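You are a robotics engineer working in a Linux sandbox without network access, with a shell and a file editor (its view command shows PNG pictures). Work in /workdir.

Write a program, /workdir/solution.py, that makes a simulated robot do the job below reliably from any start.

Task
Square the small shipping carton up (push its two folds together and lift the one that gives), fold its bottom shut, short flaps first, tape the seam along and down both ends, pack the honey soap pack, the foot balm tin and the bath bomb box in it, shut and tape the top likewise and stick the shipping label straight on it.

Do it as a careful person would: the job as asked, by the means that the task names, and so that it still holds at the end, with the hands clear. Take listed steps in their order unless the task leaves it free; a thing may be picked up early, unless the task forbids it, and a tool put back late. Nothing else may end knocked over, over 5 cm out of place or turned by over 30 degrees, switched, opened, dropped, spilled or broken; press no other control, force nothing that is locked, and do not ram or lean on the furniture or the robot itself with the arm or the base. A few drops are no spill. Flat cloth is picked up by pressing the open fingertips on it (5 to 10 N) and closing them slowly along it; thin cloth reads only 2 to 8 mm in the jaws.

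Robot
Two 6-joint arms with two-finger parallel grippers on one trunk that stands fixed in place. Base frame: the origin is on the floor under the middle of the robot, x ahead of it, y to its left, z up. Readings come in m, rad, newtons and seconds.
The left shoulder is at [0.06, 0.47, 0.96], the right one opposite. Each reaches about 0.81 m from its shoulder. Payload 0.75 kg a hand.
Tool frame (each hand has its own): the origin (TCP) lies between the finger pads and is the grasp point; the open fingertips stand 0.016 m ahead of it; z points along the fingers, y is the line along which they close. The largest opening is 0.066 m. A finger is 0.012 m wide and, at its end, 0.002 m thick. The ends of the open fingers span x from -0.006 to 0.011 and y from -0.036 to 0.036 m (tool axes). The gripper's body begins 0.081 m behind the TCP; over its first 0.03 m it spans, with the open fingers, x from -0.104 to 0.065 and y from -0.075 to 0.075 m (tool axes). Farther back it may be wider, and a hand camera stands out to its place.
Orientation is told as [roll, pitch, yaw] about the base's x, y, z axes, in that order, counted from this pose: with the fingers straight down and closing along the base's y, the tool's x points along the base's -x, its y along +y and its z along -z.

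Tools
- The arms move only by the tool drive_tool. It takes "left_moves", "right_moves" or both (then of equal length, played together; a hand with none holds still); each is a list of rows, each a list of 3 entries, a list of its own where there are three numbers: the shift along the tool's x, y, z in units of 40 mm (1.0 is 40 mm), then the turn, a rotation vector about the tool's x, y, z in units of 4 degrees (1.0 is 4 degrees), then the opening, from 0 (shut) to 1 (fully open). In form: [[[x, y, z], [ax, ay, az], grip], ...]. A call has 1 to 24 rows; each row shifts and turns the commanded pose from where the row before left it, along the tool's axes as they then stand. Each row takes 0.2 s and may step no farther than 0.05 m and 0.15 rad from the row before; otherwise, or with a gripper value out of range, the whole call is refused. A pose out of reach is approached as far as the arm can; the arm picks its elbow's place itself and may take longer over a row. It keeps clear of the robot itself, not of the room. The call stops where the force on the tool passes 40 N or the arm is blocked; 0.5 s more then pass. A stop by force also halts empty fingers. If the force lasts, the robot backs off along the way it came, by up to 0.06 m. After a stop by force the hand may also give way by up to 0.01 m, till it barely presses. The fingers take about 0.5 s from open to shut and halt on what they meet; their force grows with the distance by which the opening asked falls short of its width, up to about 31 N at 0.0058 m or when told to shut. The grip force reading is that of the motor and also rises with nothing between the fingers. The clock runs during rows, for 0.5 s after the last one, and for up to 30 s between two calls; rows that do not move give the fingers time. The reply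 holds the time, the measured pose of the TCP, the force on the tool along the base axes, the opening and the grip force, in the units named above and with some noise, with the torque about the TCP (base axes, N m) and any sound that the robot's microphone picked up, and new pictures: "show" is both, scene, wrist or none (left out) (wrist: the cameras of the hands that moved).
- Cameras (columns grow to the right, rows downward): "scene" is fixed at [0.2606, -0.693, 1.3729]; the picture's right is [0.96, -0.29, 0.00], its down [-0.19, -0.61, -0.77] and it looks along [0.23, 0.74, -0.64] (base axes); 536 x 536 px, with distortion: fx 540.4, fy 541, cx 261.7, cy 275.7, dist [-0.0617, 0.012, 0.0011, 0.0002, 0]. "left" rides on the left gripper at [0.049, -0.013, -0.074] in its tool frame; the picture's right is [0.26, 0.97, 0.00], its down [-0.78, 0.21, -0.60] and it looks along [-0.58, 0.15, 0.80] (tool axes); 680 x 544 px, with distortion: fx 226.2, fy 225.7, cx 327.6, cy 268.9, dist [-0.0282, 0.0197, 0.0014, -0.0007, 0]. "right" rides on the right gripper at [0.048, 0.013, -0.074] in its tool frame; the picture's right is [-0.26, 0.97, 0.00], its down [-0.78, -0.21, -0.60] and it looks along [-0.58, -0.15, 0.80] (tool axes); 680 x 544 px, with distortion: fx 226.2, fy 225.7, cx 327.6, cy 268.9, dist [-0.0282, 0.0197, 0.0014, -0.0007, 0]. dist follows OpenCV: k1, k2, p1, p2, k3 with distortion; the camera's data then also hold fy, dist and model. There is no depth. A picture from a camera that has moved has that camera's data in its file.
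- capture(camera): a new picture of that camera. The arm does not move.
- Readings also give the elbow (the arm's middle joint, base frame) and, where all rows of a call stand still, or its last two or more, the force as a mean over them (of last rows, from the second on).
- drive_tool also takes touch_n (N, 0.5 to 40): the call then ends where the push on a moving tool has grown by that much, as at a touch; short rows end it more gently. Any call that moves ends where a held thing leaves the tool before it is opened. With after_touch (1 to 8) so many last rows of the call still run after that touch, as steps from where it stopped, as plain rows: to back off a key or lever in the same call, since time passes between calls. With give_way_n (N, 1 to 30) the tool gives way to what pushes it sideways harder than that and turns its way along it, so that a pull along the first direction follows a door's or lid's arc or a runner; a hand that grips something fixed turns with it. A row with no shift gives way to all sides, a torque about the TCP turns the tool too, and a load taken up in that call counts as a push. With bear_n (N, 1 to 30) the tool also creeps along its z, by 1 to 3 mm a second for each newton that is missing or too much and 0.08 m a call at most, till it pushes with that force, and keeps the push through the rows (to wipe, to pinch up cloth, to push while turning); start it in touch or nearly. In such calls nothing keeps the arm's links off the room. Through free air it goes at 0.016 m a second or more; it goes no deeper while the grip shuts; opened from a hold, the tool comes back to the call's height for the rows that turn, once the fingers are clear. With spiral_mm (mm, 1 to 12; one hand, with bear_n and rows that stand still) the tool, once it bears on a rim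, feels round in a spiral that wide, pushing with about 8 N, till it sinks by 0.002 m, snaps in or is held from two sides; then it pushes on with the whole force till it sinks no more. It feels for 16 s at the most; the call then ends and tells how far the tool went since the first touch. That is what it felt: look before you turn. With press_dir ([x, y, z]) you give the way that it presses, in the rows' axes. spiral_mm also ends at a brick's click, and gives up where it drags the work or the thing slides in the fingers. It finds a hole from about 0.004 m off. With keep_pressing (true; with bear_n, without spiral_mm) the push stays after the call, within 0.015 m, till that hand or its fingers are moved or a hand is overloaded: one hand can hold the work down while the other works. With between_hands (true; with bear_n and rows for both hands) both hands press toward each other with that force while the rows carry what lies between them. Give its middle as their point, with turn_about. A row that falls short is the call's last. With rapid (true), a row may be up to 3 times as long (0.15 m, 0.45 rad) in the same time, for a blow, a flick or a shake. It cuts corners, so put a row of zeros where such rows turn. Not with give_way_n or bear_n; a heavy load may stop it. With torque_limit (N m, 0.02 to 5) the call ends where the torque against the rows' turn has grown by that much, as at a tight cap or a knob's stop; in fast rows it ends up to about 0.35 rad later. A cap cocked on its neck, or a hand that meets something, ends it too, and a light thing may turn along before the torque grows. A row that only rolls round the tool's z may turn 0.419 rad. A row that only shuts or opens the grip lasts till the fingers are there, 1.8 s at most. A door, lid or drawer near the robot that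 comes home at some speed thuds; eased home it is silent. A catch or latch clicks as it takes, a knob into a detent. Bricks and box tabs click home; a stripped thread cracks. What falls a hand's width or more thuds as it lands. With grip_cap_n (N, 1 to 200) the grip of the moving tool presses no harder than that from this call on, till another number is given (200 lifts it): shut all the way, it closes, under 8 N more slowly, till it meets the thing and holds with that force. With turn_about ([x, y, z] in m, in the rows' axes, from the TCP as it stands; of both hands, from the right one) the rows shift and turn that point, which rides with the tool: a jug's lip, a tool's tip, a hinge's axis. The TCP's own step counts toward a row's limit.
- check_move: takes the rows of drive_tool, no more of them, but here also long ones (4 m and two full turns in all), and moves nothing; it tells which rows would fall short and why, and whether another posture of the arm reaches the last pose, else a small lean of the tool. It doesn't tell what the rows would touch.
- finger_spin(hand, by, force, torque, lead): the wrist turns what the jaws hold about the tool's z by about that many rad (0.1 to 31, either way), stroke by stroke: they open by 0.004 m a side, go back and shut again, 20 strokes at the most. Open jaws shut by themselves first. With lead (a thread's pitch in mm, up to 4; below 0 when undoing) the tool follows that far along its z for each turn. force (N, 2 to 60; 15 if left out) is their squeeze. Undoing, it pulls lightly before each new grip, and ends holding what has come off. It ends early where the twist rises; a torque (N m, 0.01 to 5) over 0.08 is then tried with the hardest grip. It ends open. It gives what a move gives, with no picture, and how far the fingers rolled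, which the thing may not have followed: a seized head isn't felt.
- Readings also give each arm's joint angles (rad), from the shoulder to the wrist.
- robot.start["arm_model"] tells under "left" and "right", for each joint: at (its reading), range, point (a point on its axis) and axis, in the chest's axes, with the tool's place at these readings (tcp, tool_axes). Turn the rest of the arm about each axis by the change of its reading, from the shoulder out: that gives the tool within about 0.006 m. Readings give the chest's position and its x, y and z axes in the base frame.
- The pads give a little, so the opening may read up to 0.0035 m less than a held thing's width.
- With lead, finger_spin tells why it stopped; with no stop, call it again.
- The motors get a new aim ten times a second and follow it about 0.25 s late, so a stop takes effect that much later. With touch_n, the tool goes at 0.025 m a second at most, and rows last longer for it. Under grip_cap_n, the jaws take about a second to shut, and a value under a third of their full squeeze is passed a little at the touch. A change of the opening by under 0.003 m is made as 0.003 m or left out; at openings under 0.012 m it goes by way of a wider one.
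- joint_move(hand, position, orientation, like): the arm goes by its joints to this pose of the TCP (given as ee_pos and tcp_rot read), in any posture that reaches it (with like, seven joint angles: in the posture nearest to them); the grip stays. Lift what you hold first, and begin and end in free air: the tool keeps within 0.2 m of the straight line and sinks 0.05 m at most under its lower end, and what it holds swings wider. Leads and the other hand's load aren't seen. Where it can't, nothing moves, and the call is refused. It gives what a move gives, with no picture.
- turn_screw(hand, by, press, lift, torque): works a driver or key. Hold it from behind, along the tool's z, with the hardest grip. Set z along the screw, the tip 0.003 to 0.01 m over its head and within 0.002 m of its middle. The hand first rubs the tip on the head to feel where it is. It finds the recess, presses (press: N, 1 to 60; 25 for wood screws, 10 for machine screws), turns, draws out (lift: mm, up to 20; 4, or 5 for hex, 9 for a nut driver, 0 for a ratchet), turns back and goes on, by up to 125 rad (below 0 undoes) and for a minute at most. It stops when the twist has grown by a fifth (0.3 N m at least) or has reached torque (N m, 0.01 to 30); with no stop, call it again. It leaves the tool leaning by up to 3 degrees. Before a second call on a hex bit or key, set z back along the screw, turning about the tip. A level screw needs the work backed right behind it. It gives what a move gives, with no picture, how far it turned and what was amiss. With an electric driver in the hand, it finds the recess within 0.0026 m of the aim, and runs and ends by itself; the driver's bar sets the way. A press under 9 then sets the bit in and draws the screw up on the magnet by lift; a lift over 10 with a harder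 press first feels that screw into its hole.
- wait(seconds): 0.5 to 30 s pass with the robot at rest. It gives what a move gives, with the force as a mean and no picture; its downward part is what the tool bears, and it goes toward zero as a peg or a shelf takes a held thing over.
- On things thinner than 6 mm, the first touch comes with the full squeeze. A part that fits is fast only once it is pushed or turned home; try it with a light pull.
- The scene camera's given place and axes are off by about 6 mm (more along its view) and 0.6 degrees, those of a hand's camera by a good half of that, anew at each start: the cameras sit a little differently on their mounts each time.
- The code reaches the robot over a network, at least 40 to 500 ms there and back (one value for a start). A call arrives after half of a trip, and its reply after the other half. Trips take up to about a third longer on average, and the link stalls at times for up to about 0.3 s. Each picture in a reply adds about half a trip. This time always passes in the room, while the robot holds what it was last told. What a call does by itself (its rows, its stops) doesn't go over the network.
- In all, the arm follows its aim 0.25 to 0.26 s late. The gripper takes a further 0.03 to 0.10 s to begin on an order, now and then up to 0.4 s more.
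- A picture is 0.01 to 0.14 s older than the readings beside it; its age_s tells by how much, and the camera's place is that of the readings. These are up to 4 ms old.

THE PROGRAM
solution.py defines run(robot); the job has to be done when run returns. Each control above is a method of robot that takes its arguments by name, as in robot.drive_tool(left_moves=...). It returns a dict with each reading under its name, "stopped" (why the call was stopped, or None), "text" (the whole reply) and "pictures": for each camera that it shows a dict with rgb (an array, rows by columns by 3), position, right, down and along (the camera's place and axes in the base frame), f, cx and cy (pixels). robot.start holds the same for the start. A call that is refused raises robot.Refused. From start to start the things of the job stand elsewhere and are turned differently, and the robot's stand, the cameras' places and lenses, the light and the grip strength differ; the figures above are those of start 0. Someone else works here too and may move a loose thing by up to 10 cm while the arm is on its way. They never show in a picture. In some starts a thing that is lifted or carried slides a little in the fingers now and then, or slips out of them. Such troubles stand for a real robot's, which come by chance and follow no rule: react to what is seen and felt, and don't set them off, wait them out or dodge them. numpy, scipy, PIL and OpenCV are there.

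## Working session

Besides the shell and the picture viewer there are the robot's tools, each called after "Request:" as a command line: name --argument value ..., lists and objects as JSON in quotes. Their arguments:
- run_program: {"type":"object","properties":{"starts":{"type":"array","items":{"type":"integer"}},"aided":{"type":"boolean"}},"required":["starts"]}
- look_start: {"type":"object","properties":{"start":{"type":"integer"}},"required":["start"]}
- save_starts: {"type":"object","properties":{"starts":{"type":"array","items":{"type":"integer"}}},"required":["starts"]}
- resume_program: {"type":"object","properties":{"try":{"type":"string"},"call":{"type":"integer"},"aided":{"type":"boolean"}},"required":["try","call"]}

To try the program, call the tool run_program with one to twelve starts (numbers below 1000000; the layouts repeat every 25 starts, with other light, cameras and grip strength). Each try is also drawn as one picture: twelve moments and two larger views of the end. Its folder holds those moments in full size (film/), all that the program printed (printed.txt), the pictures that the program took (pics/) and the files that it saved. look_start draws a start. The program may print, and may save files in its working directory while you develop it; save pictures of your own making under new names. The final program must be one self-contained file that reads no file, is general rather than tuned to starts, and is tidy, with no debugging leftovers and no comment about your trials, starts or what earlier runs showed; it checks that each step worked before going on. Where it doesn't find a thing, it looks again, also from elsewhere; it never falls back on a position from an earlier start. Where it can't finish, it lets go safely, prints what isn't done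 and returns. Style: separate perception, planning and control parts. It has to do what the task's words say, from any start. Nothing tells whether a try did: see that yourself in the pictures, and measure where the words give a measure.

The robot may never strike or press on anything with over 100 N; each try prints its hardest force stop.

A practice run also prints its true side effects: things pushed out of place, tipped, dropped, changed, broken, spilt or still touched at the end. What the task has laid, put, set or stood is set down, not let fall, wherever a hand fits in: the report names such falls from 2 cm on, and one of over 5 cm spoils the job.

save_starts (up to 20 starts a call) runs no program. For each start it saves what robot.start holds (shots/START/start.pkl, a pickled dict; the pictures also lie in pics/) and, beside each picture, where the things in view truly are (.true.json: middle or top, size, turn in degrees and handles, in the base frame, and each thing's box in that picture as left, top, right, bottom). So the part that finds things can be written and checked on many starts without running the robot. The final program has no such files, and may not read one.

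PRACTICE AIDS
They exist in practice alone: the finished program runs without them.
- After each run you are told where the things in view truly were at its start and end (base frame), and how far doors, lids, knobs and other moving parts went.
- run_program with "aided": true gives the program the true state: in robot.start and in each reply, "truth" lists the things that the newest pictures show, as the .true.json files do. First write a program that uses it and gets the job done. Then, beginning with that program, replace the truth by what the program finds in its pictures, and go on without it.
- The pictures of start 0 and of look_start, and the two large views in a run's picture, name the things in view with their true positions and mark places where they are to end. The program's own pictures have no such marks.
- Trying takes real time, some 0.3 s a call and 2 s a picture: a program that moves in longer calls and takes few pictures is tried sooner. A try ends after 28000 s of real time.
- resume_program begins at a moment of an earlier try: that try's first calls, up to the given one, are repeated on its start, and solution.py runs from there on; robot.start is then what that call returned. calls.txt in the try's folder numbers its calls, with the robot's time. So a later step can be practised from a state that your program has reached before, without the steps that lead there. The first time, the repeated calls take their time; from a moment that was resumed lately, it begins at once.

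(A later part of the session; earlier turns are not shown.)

```bash
cd /workdir && cat src/a_geo.py src/b_things.py
```

```text
import contextlib
import copy
import itertools

import cv2
import numpy as np
from scipy.spatial import ConvexHull
from scipy.spatial.transform import Rotation

# ======================================================================
# Geometry and arm kinematics
# ======================================================================

X, Y, Z = np.eye(3)
DEG = np.pi / 180
HANDS = ("left", "right")
OTHER = {"left": "right", "right": "left"}
SIDE = {"left": -1, "right": 1}
SHOULDER = {"left": np.array([0.06, 0.47, 0.96]), "right": np.array([0.06, -0.47, 0.96])}
JOINT_MIN = np.array([-3.054, -1.815, 0.035, -3.054, -1.832, -3.054])
JOINT_MAX = np.array([3.054, 1.221, 3.106, 3.054, 2.199, 3.054])
UPPER_ARM = np.array([0.0596, 0.0, 0.3])
FOREARM = 0.3
REACH = np.linalg.norm(UPPER_ARM) + FOREARM
HAND_LENGTH = 0.2
FINGERS_DOWN = np.diag([-1.0, 1.0, -1.0])
TIP = 0.016
OPEN = 0.066


class Failed(Exception):
    """A step of the job could not be done."""


def unit(v):
    v = np.asarray(v, float)
    return v / np.linalg.norm(v)


def cross(a, b):
    return np.array([a[1] * b[2] - a[2] * b[1], a[2] * b[0] - a[0] * b[2], a[0] * b[1] - a[1] * b[0]])


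def turn(vector):
    return cv2.Rodrigues(np.asarray(vector, float))[0]


def turn_vector(matrix):
    return Rotation.from_matrix(matrix).as_rotvec()


def about_y(a):
    c, s = np.cos(a), np.sin(a)
    return np.array([[c, 0, s], [0, 1.0, 0], [-s, 0, c]])


def about_z(a):
    c, s = np.cos(a), np.sin(a)
    return np.array([[c, -s, 0], [s, c, 0], [0, 0, 1.0]])


def heading(azimuth):
    return np.array([np.cos(azimuth * DEG), np.sin(azimuth * DEG), 0.0])


def azimuth_of(v):
    return np.arctan2(v[1], v[0]) / DEG


def wrap(angle, period=360.0):
    return (angle + period / 2) % period - period / 2


def axes(z, x):
    """Tool axes with the fingers along z and the hand camera toward x."""
    z = unit(z)
    x = unit(x - z * (x @ z))
    return np.stack([x, cross(z, x), z], 1)


def aim(azimuth, elevation, roll=0.0):
    """Tool axes pointing along an azimuth, so many degrees below the horizon."""
    return about_z(azimuth * DEG) @ about_y((90 + elevation) * DEG) @ about_z(roll * DEG)


class Linkage:
    """An arm's kinematics; the errors are those of its joint zeros and of its shoulder's place and tilt."""

    def __init__(self, hand, errors=np.zeros(12)):
        self.side = SIDE[hand]
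        self.zero, self.shoulder, self.tilt = errors[:6].copy(), SHOULDER[hand] + errors[6:9], turn(errors[9:12])

    def chain(self, q):
        """Points on the six joint axes, the axes, and the TCP's place and axes."""
        s, q = self.side, q + self.zero
        waist = self.tilt @ about_z(s * q[0])
        forearm = waist @ about_y(q[1] + q[2])
        rolled = forearm @ about_z(s * q[3])
        pitched = rolled @ about_y(q[4])
        elbow = self.shoulder + waist @ about_y(q[1]) @ UPPER_ARM
        wrist = elbow + FOREARM * forearm[:, 2]
        points = np.array([self.shoulder, self.shoulder, elbow, wrist, wrist, wrist])
        lines = np.array([s * waist[:, 2], waist[:, 1], waist[:, 1], s * forearm[:, 2], rolled[:, 1], s * pitched[:, 2]])
        return points, lines, wrist + HAND_LENGTH * pitched[:, 2], pitched @ about_z(s * q[5])

    def forward(self, q):
        return Pose(*self.chain(q)[2:])

    def slack(self, pose):
        """How much farther the arm could stretch than a pose needs."""
        return REACH - np.linalg.norm(pose.p - HAND_LENGTH * pose.R[:, 2] - self.shoulder)

    def postures(self, pose):
        """The joint angles for a pose with the wrist bent either way, within their ranges or not."""
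        s, w = self.side, (pose.p - HAND_LENGTH * pose.R[:, 2] - self.shoulder) @ self.tilt
        upper, offset = np.hypot(UPPER_ARM[0], UPPER_ARM[2]), np.arctan2(UPPER_ARM[0], UPPER_ARM[2])
        c = (w @ w - upper ** 2 - FOREARM ** 2) / (2 * upper * FOREARM)
        if abs(c) > 1:
            return []
        bend, waist = np.arccos(c), np.arctan2(w[1], w[0])
        shoulder = (np.arctan2(np.hypot(w[0], w[1]), w[2]) - offset
                    - np.arctan2(FOREARM * np.sin(bend), upper + FOREARM * c))
        M = (self.tilt @ about_z(waist) @ about_y(shoulder + bend + offset)).T @ pose.R
        return [np.array([s * waist, shoulder, bend + offset, s * np.arctan2(k * M[1, 2], k * M[0, 2]),
                          k * np.arctan2(np.hypot(M[0, 2], M[1, 2]), M[2, 2]),
                          s * np.arctan2(k * M[2, 1], -k * M[2, 0])]) - self.zero for k in (1, -1)]

    def nearest(self, pose, near):
        found = [q for q in self.postures(pose) if (q >= JOINT_MIN).all() and (q <= JOINT_MAX).all()]
        return min(found, key=lambda q: np.abs(q - near).sum()) if found else None


class Pose:
    """An aim for one hand: TCP place and axes, opening (m) and the force it is to push with."""

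    def __init__(self, p, R, width=None, push=(0, 0, 0)):
        self.p, self.R = np.array(p, float), np.array(R, float)
        self.width, self.push = width, np.array(push, float)

    def but(self, shift=(0, 0, 0), width=None, push=None):
        return Pose(self.p + shift, self.R, self.width if width is None else width,
                    self.push if push is None else push)

    def back(self, distance):
        return self.but(-distance * self.R[:, 2])

    def turned(self, centre, vector, shift=(0, 0, 0)):
        Q = turn(vector)
        return Pose(centre + shift + Q @ (self.p - centre), Q @ self.R, self.width, Q @ self.push)

    def carried(self, start, end):
        """The pose after something that it rides on has gone from one place and axes to another."""
        Q = end.R @ start.R.T
        return Pose(end.p + Q @ (self.p - start.p), Q @ self.R, self.width, Q @ self.push)

    def toward(self, other, f):
        R = self.R @ turn(turn_vector(self.R.T @ other.R) * f)
        width = self.width if other.width is None else self.width + (other.width - self.width) * f
        return Pose(self.p + (other.p - self.p) * f, R, width, self.push + (other.push - self.push) * f)

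    @property
    def tip(self):
        return self.p + TIP * self.R[:, 2]


ORIGIN = Pose(np.zeros(3), np.eye(3))


def tip_at(point, R, width=None, push=(0, 0, 0)):
    return Pose(point - TIP * R[:, 2], R, width, push)
from a_geo import *

# ======================================================================
# The things of the job, as groups of blocks
# ======================================================================

TABLE = 0.74
CARD = 0.0035
LENGTH, WIDTH, FLAP = 0.22, 0.15, 0.076
RIGHT, LEFT, FAR, NEAR = range(4)
LEVEL, BENT, SPLAYED = 81, 35, -38
HINGE_HEIGHT = np.array([0.0505, 0.0505, 0.047, 0.047])
CORNER_SIGNS = np.array(list(itertools.product((-1.0, 1.0), repeat=3)))
BLOCK_EDGES = np.array([(a, a + bit) for a in range(8) for bit in (1, 2, 4) if not a & bit])


def block(centre, *halves):
    """The eight corners of a block with these half edges."""
    return centre + CORNER_SIGNS @ np.array(halves)


def box(x, y, z):
    """A block between these limits, given in mm."""
    low, high = np.array([x, y, z]).T / 1000
    return block((low + high) / 2, *np.diag(high - low) / 2)


def drum(x, y, radius, z):
    """An upright cylinder made of blocks, given in mm."""
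    side = radius * np.tan(np.pi / 16)
    return [box((-radius, radius), (-side, side), z) @ about_z(k * np.pi / 8) + np.array([x, y, 0]) / 1000
            for k in range(8)]


class Thing:
    """A rigid thing with its place p and axes R."""

    def __init__(self, name, colours, shape, symmetry=360):
        self.name, self.colours, self.shape, self.symmetry = name, colours, np.array(shape), symmetry
        self.p, self.R = np.zeros(3), np.eye(3)
        self.step_axes = np.eye(3)

    def blocks(self):
        return self.p + self.shape @ self.R.T

    def bulk(self):
        """The space that the thing takes, which may be more than its coloured parts."""
        return self.p + GUN_BULK @ self.R.T if self.name == GUN.name else self.blocks()

    def at(self, p, R=None):
        twin = copy.copy(self)
        twin.p, twin.R = np.array(p, float), self.R if R is None else R
        return twin

    def moved(self, step):
        return self.at(self.p + self.step_axes @ step[:3], turn(self.step_axes @ step[3:6]) @ self.R)

    def resting(self, level=TABLE):
        return self.at(self.p + (level - self.bulk()[..., 2].min()) * Z)

    def carried(self, start, end):
        """The thing after the hand that holds it has gone from one pose to another."""
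        pose = Pose(self.p, self.R).carried(start, end)
        return self.at(pose.p, pose.R)

    @property
    def middle(self):
        return self.p

    @property
    def top(self):
        return self.blocks()[..., 2].max()

    def centred(self, place, R=None):
        """The thing with its middle above a place of the table."""
        twin = self.at(self.p, R)
        return twin.at(twin.p + np.append(place[:2] - twin.middle[:2], 0))


class Carton(Thing):
    """Four walls and eight flaps. Its x runs along the seam, its z toward the flaps that are worked on.

    The angles, in degrees, are the fold between the right and the near wall (90: square), the upper
    flaps and the lower flaps (0: in line with their wall, 90: shut).
    """

    def __init__(self):
        super().__init__("carton", ("card", "tape"), [], 180)
        self.angles = np.array([2.0] + [0.0] * 8)

    def bent(self, index, value):
        twin = copy.copy(self)
        twin.angles = self.angles.copy()
        twin.angles[index] = value
        return twin

    def folded(self, side, angle):
        return self.bent(1 + np.asarray(side), angle)

    def flap(self, side):
        return self.angles[1 + np.asarray(side)]

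    def moved(self, step):
        return super().moved(step).bent(slice(None), self.angles + step[6:] / DEG)

    @property
    def fold(self):
        return self.angles[0]

    @property
    def flat(self):
        return self.fold < 10

    @property
    def shut(self):
        return self.angles[1:5].min() > BENT

    @property
    def across(self):
        return self.R @ heading(self.fold)

    @property
    def middle(self):
        return self.p + WIDTH / 2 * self.across

    def wall(self, side):
        """The middle of a wall's inner face, the wall's direction and its outward normal."""
        seam, across = self.R[:, 0], self.across
        place, along = ((-WIDTH * across, seam), (WIDTH * across, -seam),
                        (LENGTH * seam, across), (-LENGTH * seam, -across))[side]
        return self.middle + place / 2, along, cross(along, self.R[:, 2])

    def hinge(self, side):
        """The middle of an upper flap's hinge, the hinge's direction and the wall's outward normal."""
        place, along, out = self.wall(side)
        return place + out * CARD / 2 + HINGE_HEIGHT[side] * self.R[:, 2], along, out

    def flap_axes(self, side, angle):
        """The direction from an upper flap's hinge to its edge, and the normal of its outer face."""
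        out, up, a = self.wall(side)[2], self.R[:, 2], angle * DEG
        return np.cos(a) * up - np.sin(a) * out, np.sin(a) * up + np.cos(a) * out

    def blocks(self):
        found = np.empty((3, 4, 8, 3))
        for side in range(4):
            place, along, out = self.wall(side)
            place, half = place + out * CARD / 2, (LENGTH if side < FAR else WIDTH) / 2
            found[0, side] = block(place, along * half, self.R[:, 2] * HINGE_HEIGHT[side], out * CARD / 2)
            for row, up in ((1, self.R[:, 2]), (2, -self.R[:, 2])):
                a = self.angles[4 * row - 3 + side] * DEG
                way = np.cos(a) * up - np.sin(a) * out
                found[row, side] = block(place + HINGE_HEIGHT[side] * up + way * FLAP / 2, along * (half - CARD),
                                         way * FLAP / 2, cross(along, way) * CARD / 2)
        return found.reshape(12, 8, 3)

    def lying(self, place, azimuth):
        """The carton on its right wall, with the seam along an azimuth."""
        seam = heading(azimuth)
        return self.centred(place, np.stack([seam, Z, cross(seam, Z)], 1)).resting()

    def standing(self, place, azimuth):
        return self.centred(place, about_z(azimuth * DEG)).resting()

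    def upended(self):
        """The square carton that lies on its worked flaps, told with the other flaps as the upper ones."""
        other = Carton().bent(slice(None), np.concatenate([[90], self.angles[5:], self.angles[1:5]]))
        return other.standing(self.middle, wrap(self.azimuth + 50, 180) - 50)

    def placed(self, place, azimuth):
        return self.centred(place, about_z((azimuth - self.azimuth) * DEG) @ self.R)

    @property
    def azimuth(self):
        return azimuth_of(self.R[:, 0])


def seam_point(carton, along=0.0, across=0.0, up=0.0):
    """A point counted from the middle of the shut flaps' outer face."""
    return carton.middle + carton.R @ np.array([along, across, HINGE_HEIGHT[RIGHT] + CARD / 2 + up])


SOAP = Thing("honey soap pack", ("yellow",), [box((-39, 39), (-24, 24), (-14, 13))], 180)
BOMB = Thing("bath bomb box", ("purple",), [box((-26, 26), (-26, 26), (-21, 21))], 90)
TIN = Thing("foot balm tin", ("green", "white"), drum(0, 0, 26.5, (-15.5, 15.5)), 0)
GOODS = (SOAP, TIN, BOMB)
GOODS_NAMES = [good.name for good in GOODS]

# The label's x runs from its free end into the feeder.
LABEL = Thing("label", ("white",), [box((-57, 57), (-38, 38), (-0.1, 0.1))], 180)
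LABEL_LEVEL = TABLE + 0.075
FEEDER = Thing("feeder", (), [box((-33, 85), (-60, 60), (-75, 0)), box((-57, 57), (-38, 38), (-1, 1))])

# The tape gun's origin is in its roller; x runs from the handle to the nose, y toward the tape roll.
HANDLE = box((-295, -168), (22, 42), (-14, 14))
STRIP = block(np.array([-0.036, 0.0385, 0.0]), 0.056 * heading(120), 0.0005 * heading(30), 0.024 * Z)
ROLL = Thing("tape gun", ("tape",), drum(0, 0, 52.5, (-24, 24)), 0)
ROLL_IN_GUN = np.array([-0.107, 0.059, 0.0])
GUN = Thing("tape gun", ("blue", "tape"), [HANDLE, *(ROLL.shape + ROLL_IN_GUN)])
GUN_FROM_AHEAD = Thing(GUN.name, GUN.colours, [*GUN.shape, STRIP, *drum(0, 0, 12, (-24, 24))])
GUN_BULK = np.array([HANDLE, box((-55, 12), (-12, 30), (-29, 29)), box((-175, -55), (-5, 112), (-29, 26))])

LEAFLET = Thing("leaflet", ("white", "card", "tape"),
                [block(np.array([0, 0, 0.1325]), 0.21 * Y, np.array([0.07, 0, 0.1325]), np.array([0.001, 0, -0.0005]))], 0)

# The robot: a hand's body in tool axes, and the trunk with the arms' pedestals.
HAND_BODY = np.array([box((-22, 22), (-75, 75), (-90, -65)), box((40, 65), (-25, 25), (-88, -60)),
                      box((-108, -60), (-22, 22), (-125, -78)), box((-60, 40), (-20, 20), (-120, -80)),
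                      box((-35, 35), (-35, 35), (-230, -90))])
TRUNK = np.array([box((-200, 172), (-600, 600), (790, 835)), box((-60, 150), (380, 560), (835, 1000)),
                  box((-60, 150), (-560, -380), (835, 1000))])
TABLE_TOP = np.array([box((0, 2000), (-2000, 2000), (0, 1000 * TABLE))])
FINGER = np.array([box((-28, 28), (0, 22), (-65, -30)), box((-19, 19), (0, 13), (-30, -5)),
                   box((-9, 11), (0, 6), (-5, 16))])
NOTHING = np.zeros((0, 8, 3))


def finger_blocks(pose, tips=True):
    finger = (FINGER if tips else FINGER[:2]) + pose.width / 2 * Y
    return pose.p + np.concatenate([finger, finger * (1, -1, 1)]) @ pose.R.T


def body_blocks(linkage, q):
    """The hand's body and the forearm."""
    points, lines, p, R = linkage.chain(q)
    forearm = block((points[2] + points[3]) / 2, (points[3] - points[2]) * 0.55, 0.035 * lines[1],
                    0.035 * cross(lines[1], lines[3]))
    return np.concatenate([p + HAND_BODY @ R.T, forearm[None]])


def arm_blocks(linkage, q, width):
    return np.concatenate([body_blocks(linkage, q), finger_blocks(linkage.forward(q).but(width=width))])


def clearance(these, those, enough=0.05):
    """The least gap between two groups of blocks, below zero where they overlap."""
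    rough = np.maximum(these.min(1)[:, None] - those.max(1), those.min(1) - these.max(1)[:, None]).max(2)
    i, j = np.nonzero(rough < enough)
    if not len(i):
        return enough
    a, b = these[i], those[j]
    edges = np.concatenate([a[:, (4, 2, 1)] - a[:, :1], b[:, (4, 2, 1)] - b[:, :1]], 1)
    normals = np.cross(*(edges[:, k] for k in np.triu_indices(6, 1)))
    apart = np.abs(normals @ (a.mean(1) - b.mean(1))[..., None])[..., 0] - np.abs(normals @ edges.swapaxes(1, 2)).sum(2) / 2
    apart = (apart - 1e-12) / (np.linalg.norm(normals, axis=2) + 1e-12)
    return min(enough, np.maximum(apart.max(1), rough[i, j]).min())
```

```bash
cd /workdir && cat src/d_ways.py
```

```text
from c_see import *

# ======================================================================
# Planning: the ways of the hands for each piece of work
#
# A way is a list of poses that begins in free air. Where a piece of work
# can be done in several ways, they come in the order of preference.
# ======================================================================

PINCH_OPENING = 0.036
FRICTION_RADIUS = 0.15
GUN_HANG = 51.2 * DEG
GUN_GRIP = np.array([-0.195, 0.032, -0.007])
ROLLER_IN_HAND = np.array([0.164, 0.032, 0.119])
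ROLLER_RADIUS = 0.012
GUN_HANDLE = 0.02
TURNING_AXIS = -0.028
LABEL_ASIDE = 0.035
LABEL_HANG = 33
CREASE_FORCE = (6.0, 6.0, 4.5, 4.5)


def ramp(value, *points):
    """Piecewise linear through (value, result) points."""
    return np.interp(value, *zip(*points))


def steps(first, last, size):
    return np.linspace(first, last, 1 + max(1, int(np.ceil(abs(last - first) / size))))


def carry(thing, goal, lift, flip=np.zeros(3)):
    """A thing's places as it is lifted, turned by flip about its own axes, and set down at the goal."""
    yaw = azimuth_of((goal.R @ (thing.R @ turn(flip)).T)[:, 0]) * DEG
    shift = goal.middle - thing.middle
    size = max(np.linalg.norm(shift) / 0.06, abs(yaw) / 0.3, np.linalg.norm(flip) / 0.3, 1)
    aloft = [thing.centred(thing.middle + f * shift, about_z(f * yaw) @ thing.R @ turn(f * flip)) for f in steps(0, 1, 1 / size)]
    return [thing] + [place.resting(TABLE + lift) for place in aloft[:-1] + [goal]] + [goal]


def holding(grip, places):
    """The poses of a hand that keeps its grip on a thing through its places."""
    return [grip.carried(places[0], place) for place in places]


def bracing(pose, way):
    """The poses of a hand that stays where it is and takes up the level pushes of the other hand's way."""
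    return [pose.but(push=pose.push - other.push * (1, 1, 0)) for other in way]


def watch_ways(hand, point):
    """Where a hand's camera has a point in the part of its picture that the fingers leave free."""
    toward = azimuth_of(point - SHOULDER[hand])
    for distance, elevation, swerve in itertools.product((0.22, 0.3, 0.38), (58, 45, 72, 30), (0, 25, -25)):
        yield [Pose(point, aim(toward + SIDE[hand] * swerve, elevation), OPEN).back(distance)]


def twins(good):
    """The good with its axes turned in each way that leaves its shape as it is."""
    return [good.at(good.p, good.R @ about_z(a * DEG)) for a in range(0, 360, good.symmetry or 30)]


def grip_on(good, tilt):
    """A grip across the top of one of the goods, along its y, with the wrist tilted toward its x."""
    R = good.R @ axes(-np.sin(tilt * DEG) * X - np.cos(tilt * DEG) * Z, X)
    return tip_at(good.p + (good.shape[..., 2].max() - 0.015) * good.R[:, 2], R, np.ptp(good.shape[..., 1]) + 0.004)


def transfer_way(grip, places):
    """Come from above, take a thing through its places, and leave upward."""
    way = holding(grip, places)
    return [grip.but(0.06 * Z, OPEN), grip.but(width=OPEN)] + way[1:] + [way[-2].but(0.02 * Z)]


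def slots(carton, good, arrangement):
    """Places for one of the goods in the carton, out of the short flaps' sweep, and the grips that fit in there.

    The hand leans toward the carton's middle, both across and along the seam.
    """
    end, side = arrangement
    for along, across in {SOAP.name: ((-0.03, -0.027), (-0.03, 0.027)), TIN.name: ((0.03, -0.033 * side),),
                          BOMB.name: ((0.028, 0.033 * side),)}[good.name]:
        R = carton.R @ about_y((-8 if end * along > 0 else 4) * DEG) @ about_z(-np.sign(across) * 90 * DEG)
        goal = good.centred(carton.middle + carton.R @ (end * along, across, 0), R).resting(TABLE + 2 * CARD + 0.006)
        yield goal, grip_on(goal, 20)


def drag_ways(places, pin):
    """Slide the flat carton under the shut fingertips, pressed on a point that is counted from its middle."""
    points = [np.append((place.middle + place.R @ pin)[:2], TABLE + 2 * CARD + 0.002) for place in places]
    for yaw in (0, 90, -90, 180):
        way = [tip_at(point, aim(yaw, 90), 0.0) for point in points]
        yield [way[0].but(0.05 * Z)] + way + [way[-1].but(0.05 * Z)]


def trailing_places(carton, pin, yaw):
    """The flat carton's places as it swings round behind a point that is dragged sideways."""
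    pivot = carton.middle - carton.R @ pin * FRICTION_RADIUS ** 2 / (pin @ pin)
    return [carton.carried(Pose(pivot, np.eye(3)), Pose(pivot, about_z(a * DEG))) for a in steps(0, yaw, 6)]


def stop_pose(carton, elevation):
    """The left fingertips on the table, against the lying carton's near fold."""
    c, s = np.cos(elevation * DEG), np.sin(elevation * DEG)
    point = carton.p - (LENGTH / 2 + CARD * np.sin(carton.fold * DEG) + 0.011 * s) * carton.R[:, 0]
    return tip_at(np.append(point[:2], TABLE + 0.006 * c), aim(carton.azimuth, elevation), OPEN, -4 * Z)


def stop_way(carton):
    outside = stop_pose(carton, 70 if carton.fold < 45 else 45).but(-0.005 * carton.R[:, 0], push=(0, 0, 0))
    return [outside.but(0.035 * Z), outside]


def stop_leaving_way(carton):
    """The stop at the upright near wall, and its way out from under that wall before it leans over."""
    stop, seam = stop_pose(carton.bent(0, 90), 45), carton.R[:, 0]
    return [stop, stop.but(-0.015 * seam + 0.03 * Z, push=(0, 0, 0)), stop.but(-0.12 * seam + 0.16 * Z, push=(0, 0, 0))]


def far_fold(carton, fold):
    """Where the far and the left wall of the lying carton meet when it is opened to an angle."""
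    return carton.p + carton.R @ (LENGTH / 2 * X + WIDTH * heading(fold))


def opening_way(carton):
    """Push the far fold toward the near one and lift it, so that the creases give and it stays a little open."""
    seam, R = carton.R[:, 0], aim(carton.azimuth + 180, 50)

    def pose(fold, force):
        return tip_at(far_fold(carton, fold) + 0.0035 * seam - 0.005 * Z, R, OPEN, -force * seam)

    outside, leaving = pose(2, 0).but(0.012 * seam), pose(22, 0).but(0.025 * seam)
    return ([outside.but(0.035 * Z), outside, pose(2, 2).but(push=-2 * seam - 3 * Z), pose(2, 11).but(push=-11 * seam - 2 * Z)]
            + [pose(a, ramp(a, (25, 11), (60, 7))) for a in (5, 10, 20, 30, 45, 60, 45, 30)] + [pose(24, 2), leaving])


def straddle_pose(carton, fold, push=(0, 0)):
    """The right hand astride the far fold, one finger on the far wall and one on the left wall."""
    seam = carton.R[:, 0]
    place = far_fold(carton, fold) - ramp(fold, (70, 0.03), (92, 0.022), (135, 0.002)) * seam + 0.007 * Z
    return Pose(place, aim(carton.azimuth + 180, 70, 90), OPEN, -push[0] * seam - push[1] * Z)


def bending_ways(carton):
    """The three parts of opening the carton wide: half way, to square, and beyond so that it comes back square."""
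    seam, start = carton.R[:, 0], min(carton.fold, 85)
    beside = straddle_pose(carton, start).but(0.02 * seam + 0.003 * Z)
    half = [beside.but(0.04 * Z), beside] + [straddle_pose(carton, a, (4, 0)) for a in steps(start, max(start, 50), 10)]
    square = [straddle_pose(carton, a, (5, ramp(a, (80, 0), (92, 10)))) for a in steps(max(start, 50), 92, 10)]
    beyond = [straddle_pose(carton, a, (ramp(a, (92, 5), (105, 1), (135, 4)), ramp(a, (100, 20), (115, 8), (137, 13))))
              for a in steps(92, 137, 8)]
    back = [straddle_pose(carton, a).but(0.004 * Z) for a in (135, 120, 105)]
    return half, square, beyond + back + [back[-1].but(0.05 * Z)]


def pinch_ways(carton, side, places=(0.0,), tilts=(0, 20, -20, 35, -35)):
    """Onto a flap's free edge, at a place along its hinge."""
    hinge, along, _ = carton.hinge(side)
    outward, _ = carton.flap_axes(side, carton.flap(side))
    for tilt, place, facing in itertools.product(np.array(tilts) * DEG, places, (1, -1)):
        R = axes(np.sin(tilt) * along - np.cos(tilt) * outward, facing * along)
        grip = Pose(hinge + 0.06 * outward + place * along, R, PINCH_OPENING)
        yield [grip.but(0.04 * outward), grip]


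def lugging_way(pinch, places):
    """Pinch a flap and take the carton through its places by it."""
    return pinch[:1] + holding(pinch[1], places) + [pinch[0].carried(places[0], places[-1])]


def shaping_ways(shapes, side):
    """Pinch a flap and keep hold of it while the carton goes through these shapes."""
    for ways in zip(*(pinch_ways(shape, side) for shape in shapes)):
        yield ways[0][:1] + [way[1] for way in ways] + ways[-1][:1]


def corner_ways(places, hand, elevations, height, force):
    """The open fingertips astride an upright corner, so that two hands hold the shut carton along its diagonal."""
    side = SIDE[hand]
    point = side * ((LENGTH / 2 + CARD) * X - (WIDTH / 2 + CARD) * Y + OPEN / 2 * heading(125)) + height * Z

    def pose(place, elevation, facing, gap=0.0):
        ahead, tips = side * place.R @ heading(145), facing * place.R @ heading(55)
        down = np.tan(elevation * DEG) * (tips * tips[2] - Z)
        return tip_at(place.middle + place.R @ point - (gap + 0.008 * np.sin(np.arctan(np.linalg.norm(down)))) * ahead,
                      axes(ahead + down, cross(tips, ahead + down)), OPEN, (gap == 0) * force * side * place.R @ heading(162))

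    for how in itertools.product(elevations, (1, -1)):
        first, last = ([pose(place, *how, 0.04).but(0.04 * Z), pose(place, *how, 0.008)] for place in (places[0], places[-1]))
        yield first + [pose(place, *how) for place in places] + last[::-1]


def turning_places(carton, sense):
    """The carton's places as it is lifted off its open flaps, turned over about its diagonal and set down."""
    axis = Pose(carton.middle + TURNING_AXIS * Z, np.eye(3))
    places = [carton.carried(axis, Pose(np.append(axis.p[:2], TABLE + 0.18), turn(sense * a * carton.R @ heading(145))))
              for a in steps(0, np.pi, 0.3)]
    return [carton] + places + [places[-1].resting(TABLE + 0.002)]


def finger_on_flap(carton, side, angle, radius, elevation, lean, facing):
    """A fingertip just over a flap's outer face. The hand comes from outside and leans along the hinge."""
    hinge, along, out = carton.hinge(side)
    outward, face = carton.flap_axes(side, angle)
    ahead = -np.cos(elevation * DEG) * out - np.sin(elevation * DEG) * Z
    R = axes(np.cos(lean * DEG) * ahead - np.sin(lean * DEG) * along, facing * along)
    return tip_at(hinge + radius * outward + 0.003 * face, R), R[:, 1] * np.sign(-R[:, 1] @ out)


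def creasing_push(carton, side, angle):
    """The push that folds a flap on to an angle."""
    return -ramp(angle - carton.flap(side), (0, 0), (15, CREASE_FORCE[side])) * carton.flap_axes(side, angle)[1]


def hook_way(carton, side):
    """Bend a short flap far into the carton, so that it stays level. The outer finger's pad does not slide on the card
    and so keeps the carton square. The hand leans to the right, for which its tips keep to the left."""
    facing, way = 1 if side == NEAR else -1, []
    for a in steps(min(carton.flap(side), 80) - 12, 162, 15):
        pose, inward = finger_on_flap(carton, side, a, ramp(a, (30, 0.062), (90, 0.052), (162, 0.049)),
                                      ramp(a, (0, 70), (45, 75), (90, 85), (135, 88), (160, 98)), 32 * facing, facing)
        way.append(pose.but(0.015 * inward + 0.048 * carton.across, 0.03, creasing_push(carton, side, a)))
    return [way[0].back(0.03)] + way


def fork_pose(carton, side, place, width, *finger):
    pose, inward = finger_on_flap(carton, side, *finger)
    return pose.but(place * carton.R[:, 0] - width / 2 * inward, width)


def fork_ways(carton, side, place):
    """Fold a long flap down with the upper finger; the lower one ends against the wall."""
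    out = carton.wall(side)[2]
    for lean, facing in itertools.product((0, 20, -20, 35, -35), (1, -1)):
        way = [fork_pose(carton, side, place, ramp(a, (-30, 0.03), (20, OPEN)), a, ramp(a, (20, 0.062), (50, 0.049), (90, 0.047)),
                         ramp(a, (-45, 25), (0, 40), (20, 50)), lean, facing).but(push=creasing_push(carton, side, a))
               for a in steps(min(carton.flap(side), 60) - 15, 90, 13)]
        yield [way[0].but(0.01 * out + 0.02 * Z)] + way + [way[-1].but(-0.003 * out)]


def steady_ways(carton):
    """Hold the shut carton by its left top edge, clear of the tape."""
    out = carton.wall(LEFT)[2]
    for lean, place, facing in itertools.product((0, 20, 35), (0.04, 0.0), (1, -1)):
        pose = fork_pose(carton, LEFT, place, 0.045, 90, 0.032, 48, lean, facing)
        yield [pose.but(0.02 * out + 0.04 * Z), pose.but(0.01 * out + 0.02 * Z), pose]


def hold_ways(carton):
    """Close both long flaps with one finger on each, near the end where the tape arrives last."""
    seam = carton.R[:, 0]
    for lean, facing in itertools.product((0.0, 0.15, 0.3), (-1, 1)):
        way = [tip_at(seam_point(carton, -0.07, 0, 0.064 * np.cos(a * DEG)),
                      axes(ramp(a, (50, lean + 0.3), (80, lean)) * seam - Z, facing * seam),
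                      min(OPEN, 2 * (0.079 - 0.064 * np.sin(a * DEG)))) for a in steps(45, 90, 10)]
        yield [way[0].back(0.04)] + way


def gun_ways(gun):
    """Onto the lying gun's handle from above, and up until the gun hangs free."""
    for swerve in (0, 6, -6, 12, -12):
        grip = Pose(gun.p + gun.R @ GUN_GRIP, axes(-Z, gun.R @ heading(swerve)), 0.046)
        yield [grip.but(0.07 * Z), grip, grip.but(0.08 * Z), grip.but(0.26 * Z)]


def gun_in_hand():
    """The tape gun in tool axes, as it hangs from a hand that took it from above."""
    nose = np.array([np.sin(GUN_HANG), 0, np.cos(GUN_HANG)])
    return GUN_FROM_AHEAD.at(ROLLER_IN_HAND, np.stack([nose, -Y, cross(nose, -Y)], 1))


def tape_ways(carton, gun):
    """The legs of a taping stroke for a gun given in tool axes: up the far wall, along the top, down the near wall.

    Each leg is the way up to where the roller is just off the card, and the way over which it rolls.
    """
    seam, end = carton.R[:, 0], LENGTH / 2 + CARD + ROLLER_RADIUS

    def roller(along, up, lean, push=(0, 0)):
        c, s = np.cos(lean * DEG), np.sin(lean * DEG)
        nose, roll = s * seam - c * Z, c * seam + s * Z
        R = np.stack([nose, roll, cross(nose, roll)], 1) @ gun.R.T
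        return Pose(seam_point(carton, along, 0, up) - R @ gun.p, R, 0.0, push[0] * seam + push[1] * Z)

    far = ([roller(end + 0.015, 0.06, -5).but(-0.03 * carton.across), roller(end + 0.022, -0.02, -8), roller(end + 0.012, -0.063, -10)],
           [roller(end, up, -10, (-force, 0)) for up, force in ((-0.063, 6.5), (-0.012, 6.5), (-0.003, 4))])
    top = ([roller(end + 0.003, 0.022, -8), roller(0.106, 0.024, -6), roller(0.106, 0.017, -5)],
           [roller(along, ROLLER_RADIUS, lean, (0, -8)) for along, lean in ((0.106, -5), (0.055, 0), (-0.005, 8), (-0.055, 10), (-0.107, 10))])
    near = ([roller(-0.107, 0.022, 35), roller(-end - 0.012, 0.022, 50), roller(-end - 0.012, -0.006, 53)],
            [roller(-end, up, 53, (6.5, 0)) for up in (-0.006, -0.065)])
    return far, top, near, ([roller(-0.15, -0.065, 40), roller(-0.18, -0.03, 25), roller(-0.19, 0.04, 10)], [])


def peeling_ways(label):
    """Onto the label's free end, and up and over the feeder so that it peels off."""
    ahead = label.R[:, 0]
    for elevation, roll in itertools.product((20, 30), (-90, 90)):
        grip = Pose(label.p - 0.055 * ahead + 0.005 * Z, aim(azimuth_of(ahead), elevation, roll), 0.024)
        yield ([grip.but(-0.035 * ahead + 0.04 * Z), grip.but(-0.03 * ahead + 0.012 * Z), grip]
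               + [grip.but(x * ahead + z * Z) for x, z in ((0.002, 0.015), (0.012, 0.04), (0.025, 0.07), (0.025, 0.1), (0, 0.15))])


def label_in_hand(grip):
    """The peeled label in tool axes, for a grip with the jaws' y up or down."""
    droop = 13 * DEG * np.sign(-grip.R[2, 1])
    ahead = np.cos(droop) * Z + np.sin(droop) * Y
    return LABEL.at(0.055 * ahead, np.stack([ahead, X, cross(ahead, X)], 1))


def label_place(carton):
    """The label as it is to lie on the carton: along the seam, on the left flap."""
    return LABEL.at(seam_point(carton, 0, LABEL_ASIDE), carton.R)


def laying_ways(carton):
    """Touch down with the hanging label's far end, lower the held end round it, and draw the fingers out."""
    seam, end = carton.R[:, 0], label_place(carton).p + 0.057 * carton.R[:, 0]
    for roll in (-90, 90):
        arc = [Pose(end + 0.111 * (np.sin(a * DEG) * Z - np.cos(a * DEG) * seam) + 0.002 * Z, aim(carton.azimuth, 20, roll), 0.0)
               for a in steps(LABEL_HANG, 6, 9)]
        loose = arc[-1].but(0.004 * Z, 0.012)
        yield [arc[0].but(0.04 * Z)] + arc + [loose, loose.but(-0.04 * seam + 0.006 * Z), loose.but(-0.05 * seam + 0.07 * Z)]


def dabbing_ways(carton, places):
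    """The shut fingertips over places along the label, and down on each."""
    label = label_place(carton)
    for elevation, swerve, roll in itertools.product((60, 48), (20, 0, 40), (0, 180, 90, -90)):
        R = aim(carton.azimuth + 90 + swerve, elevation, roll)
        spots = [tip_at(label.p + label.R @ (along, across, 0.003), R, 0.0) for along, across in places]
        yield [spots[0].but(0.05 * Z)] + [spot.but(lift * Z) for spot in spots for lift in (0.014, 0.0, 0.014)]
```

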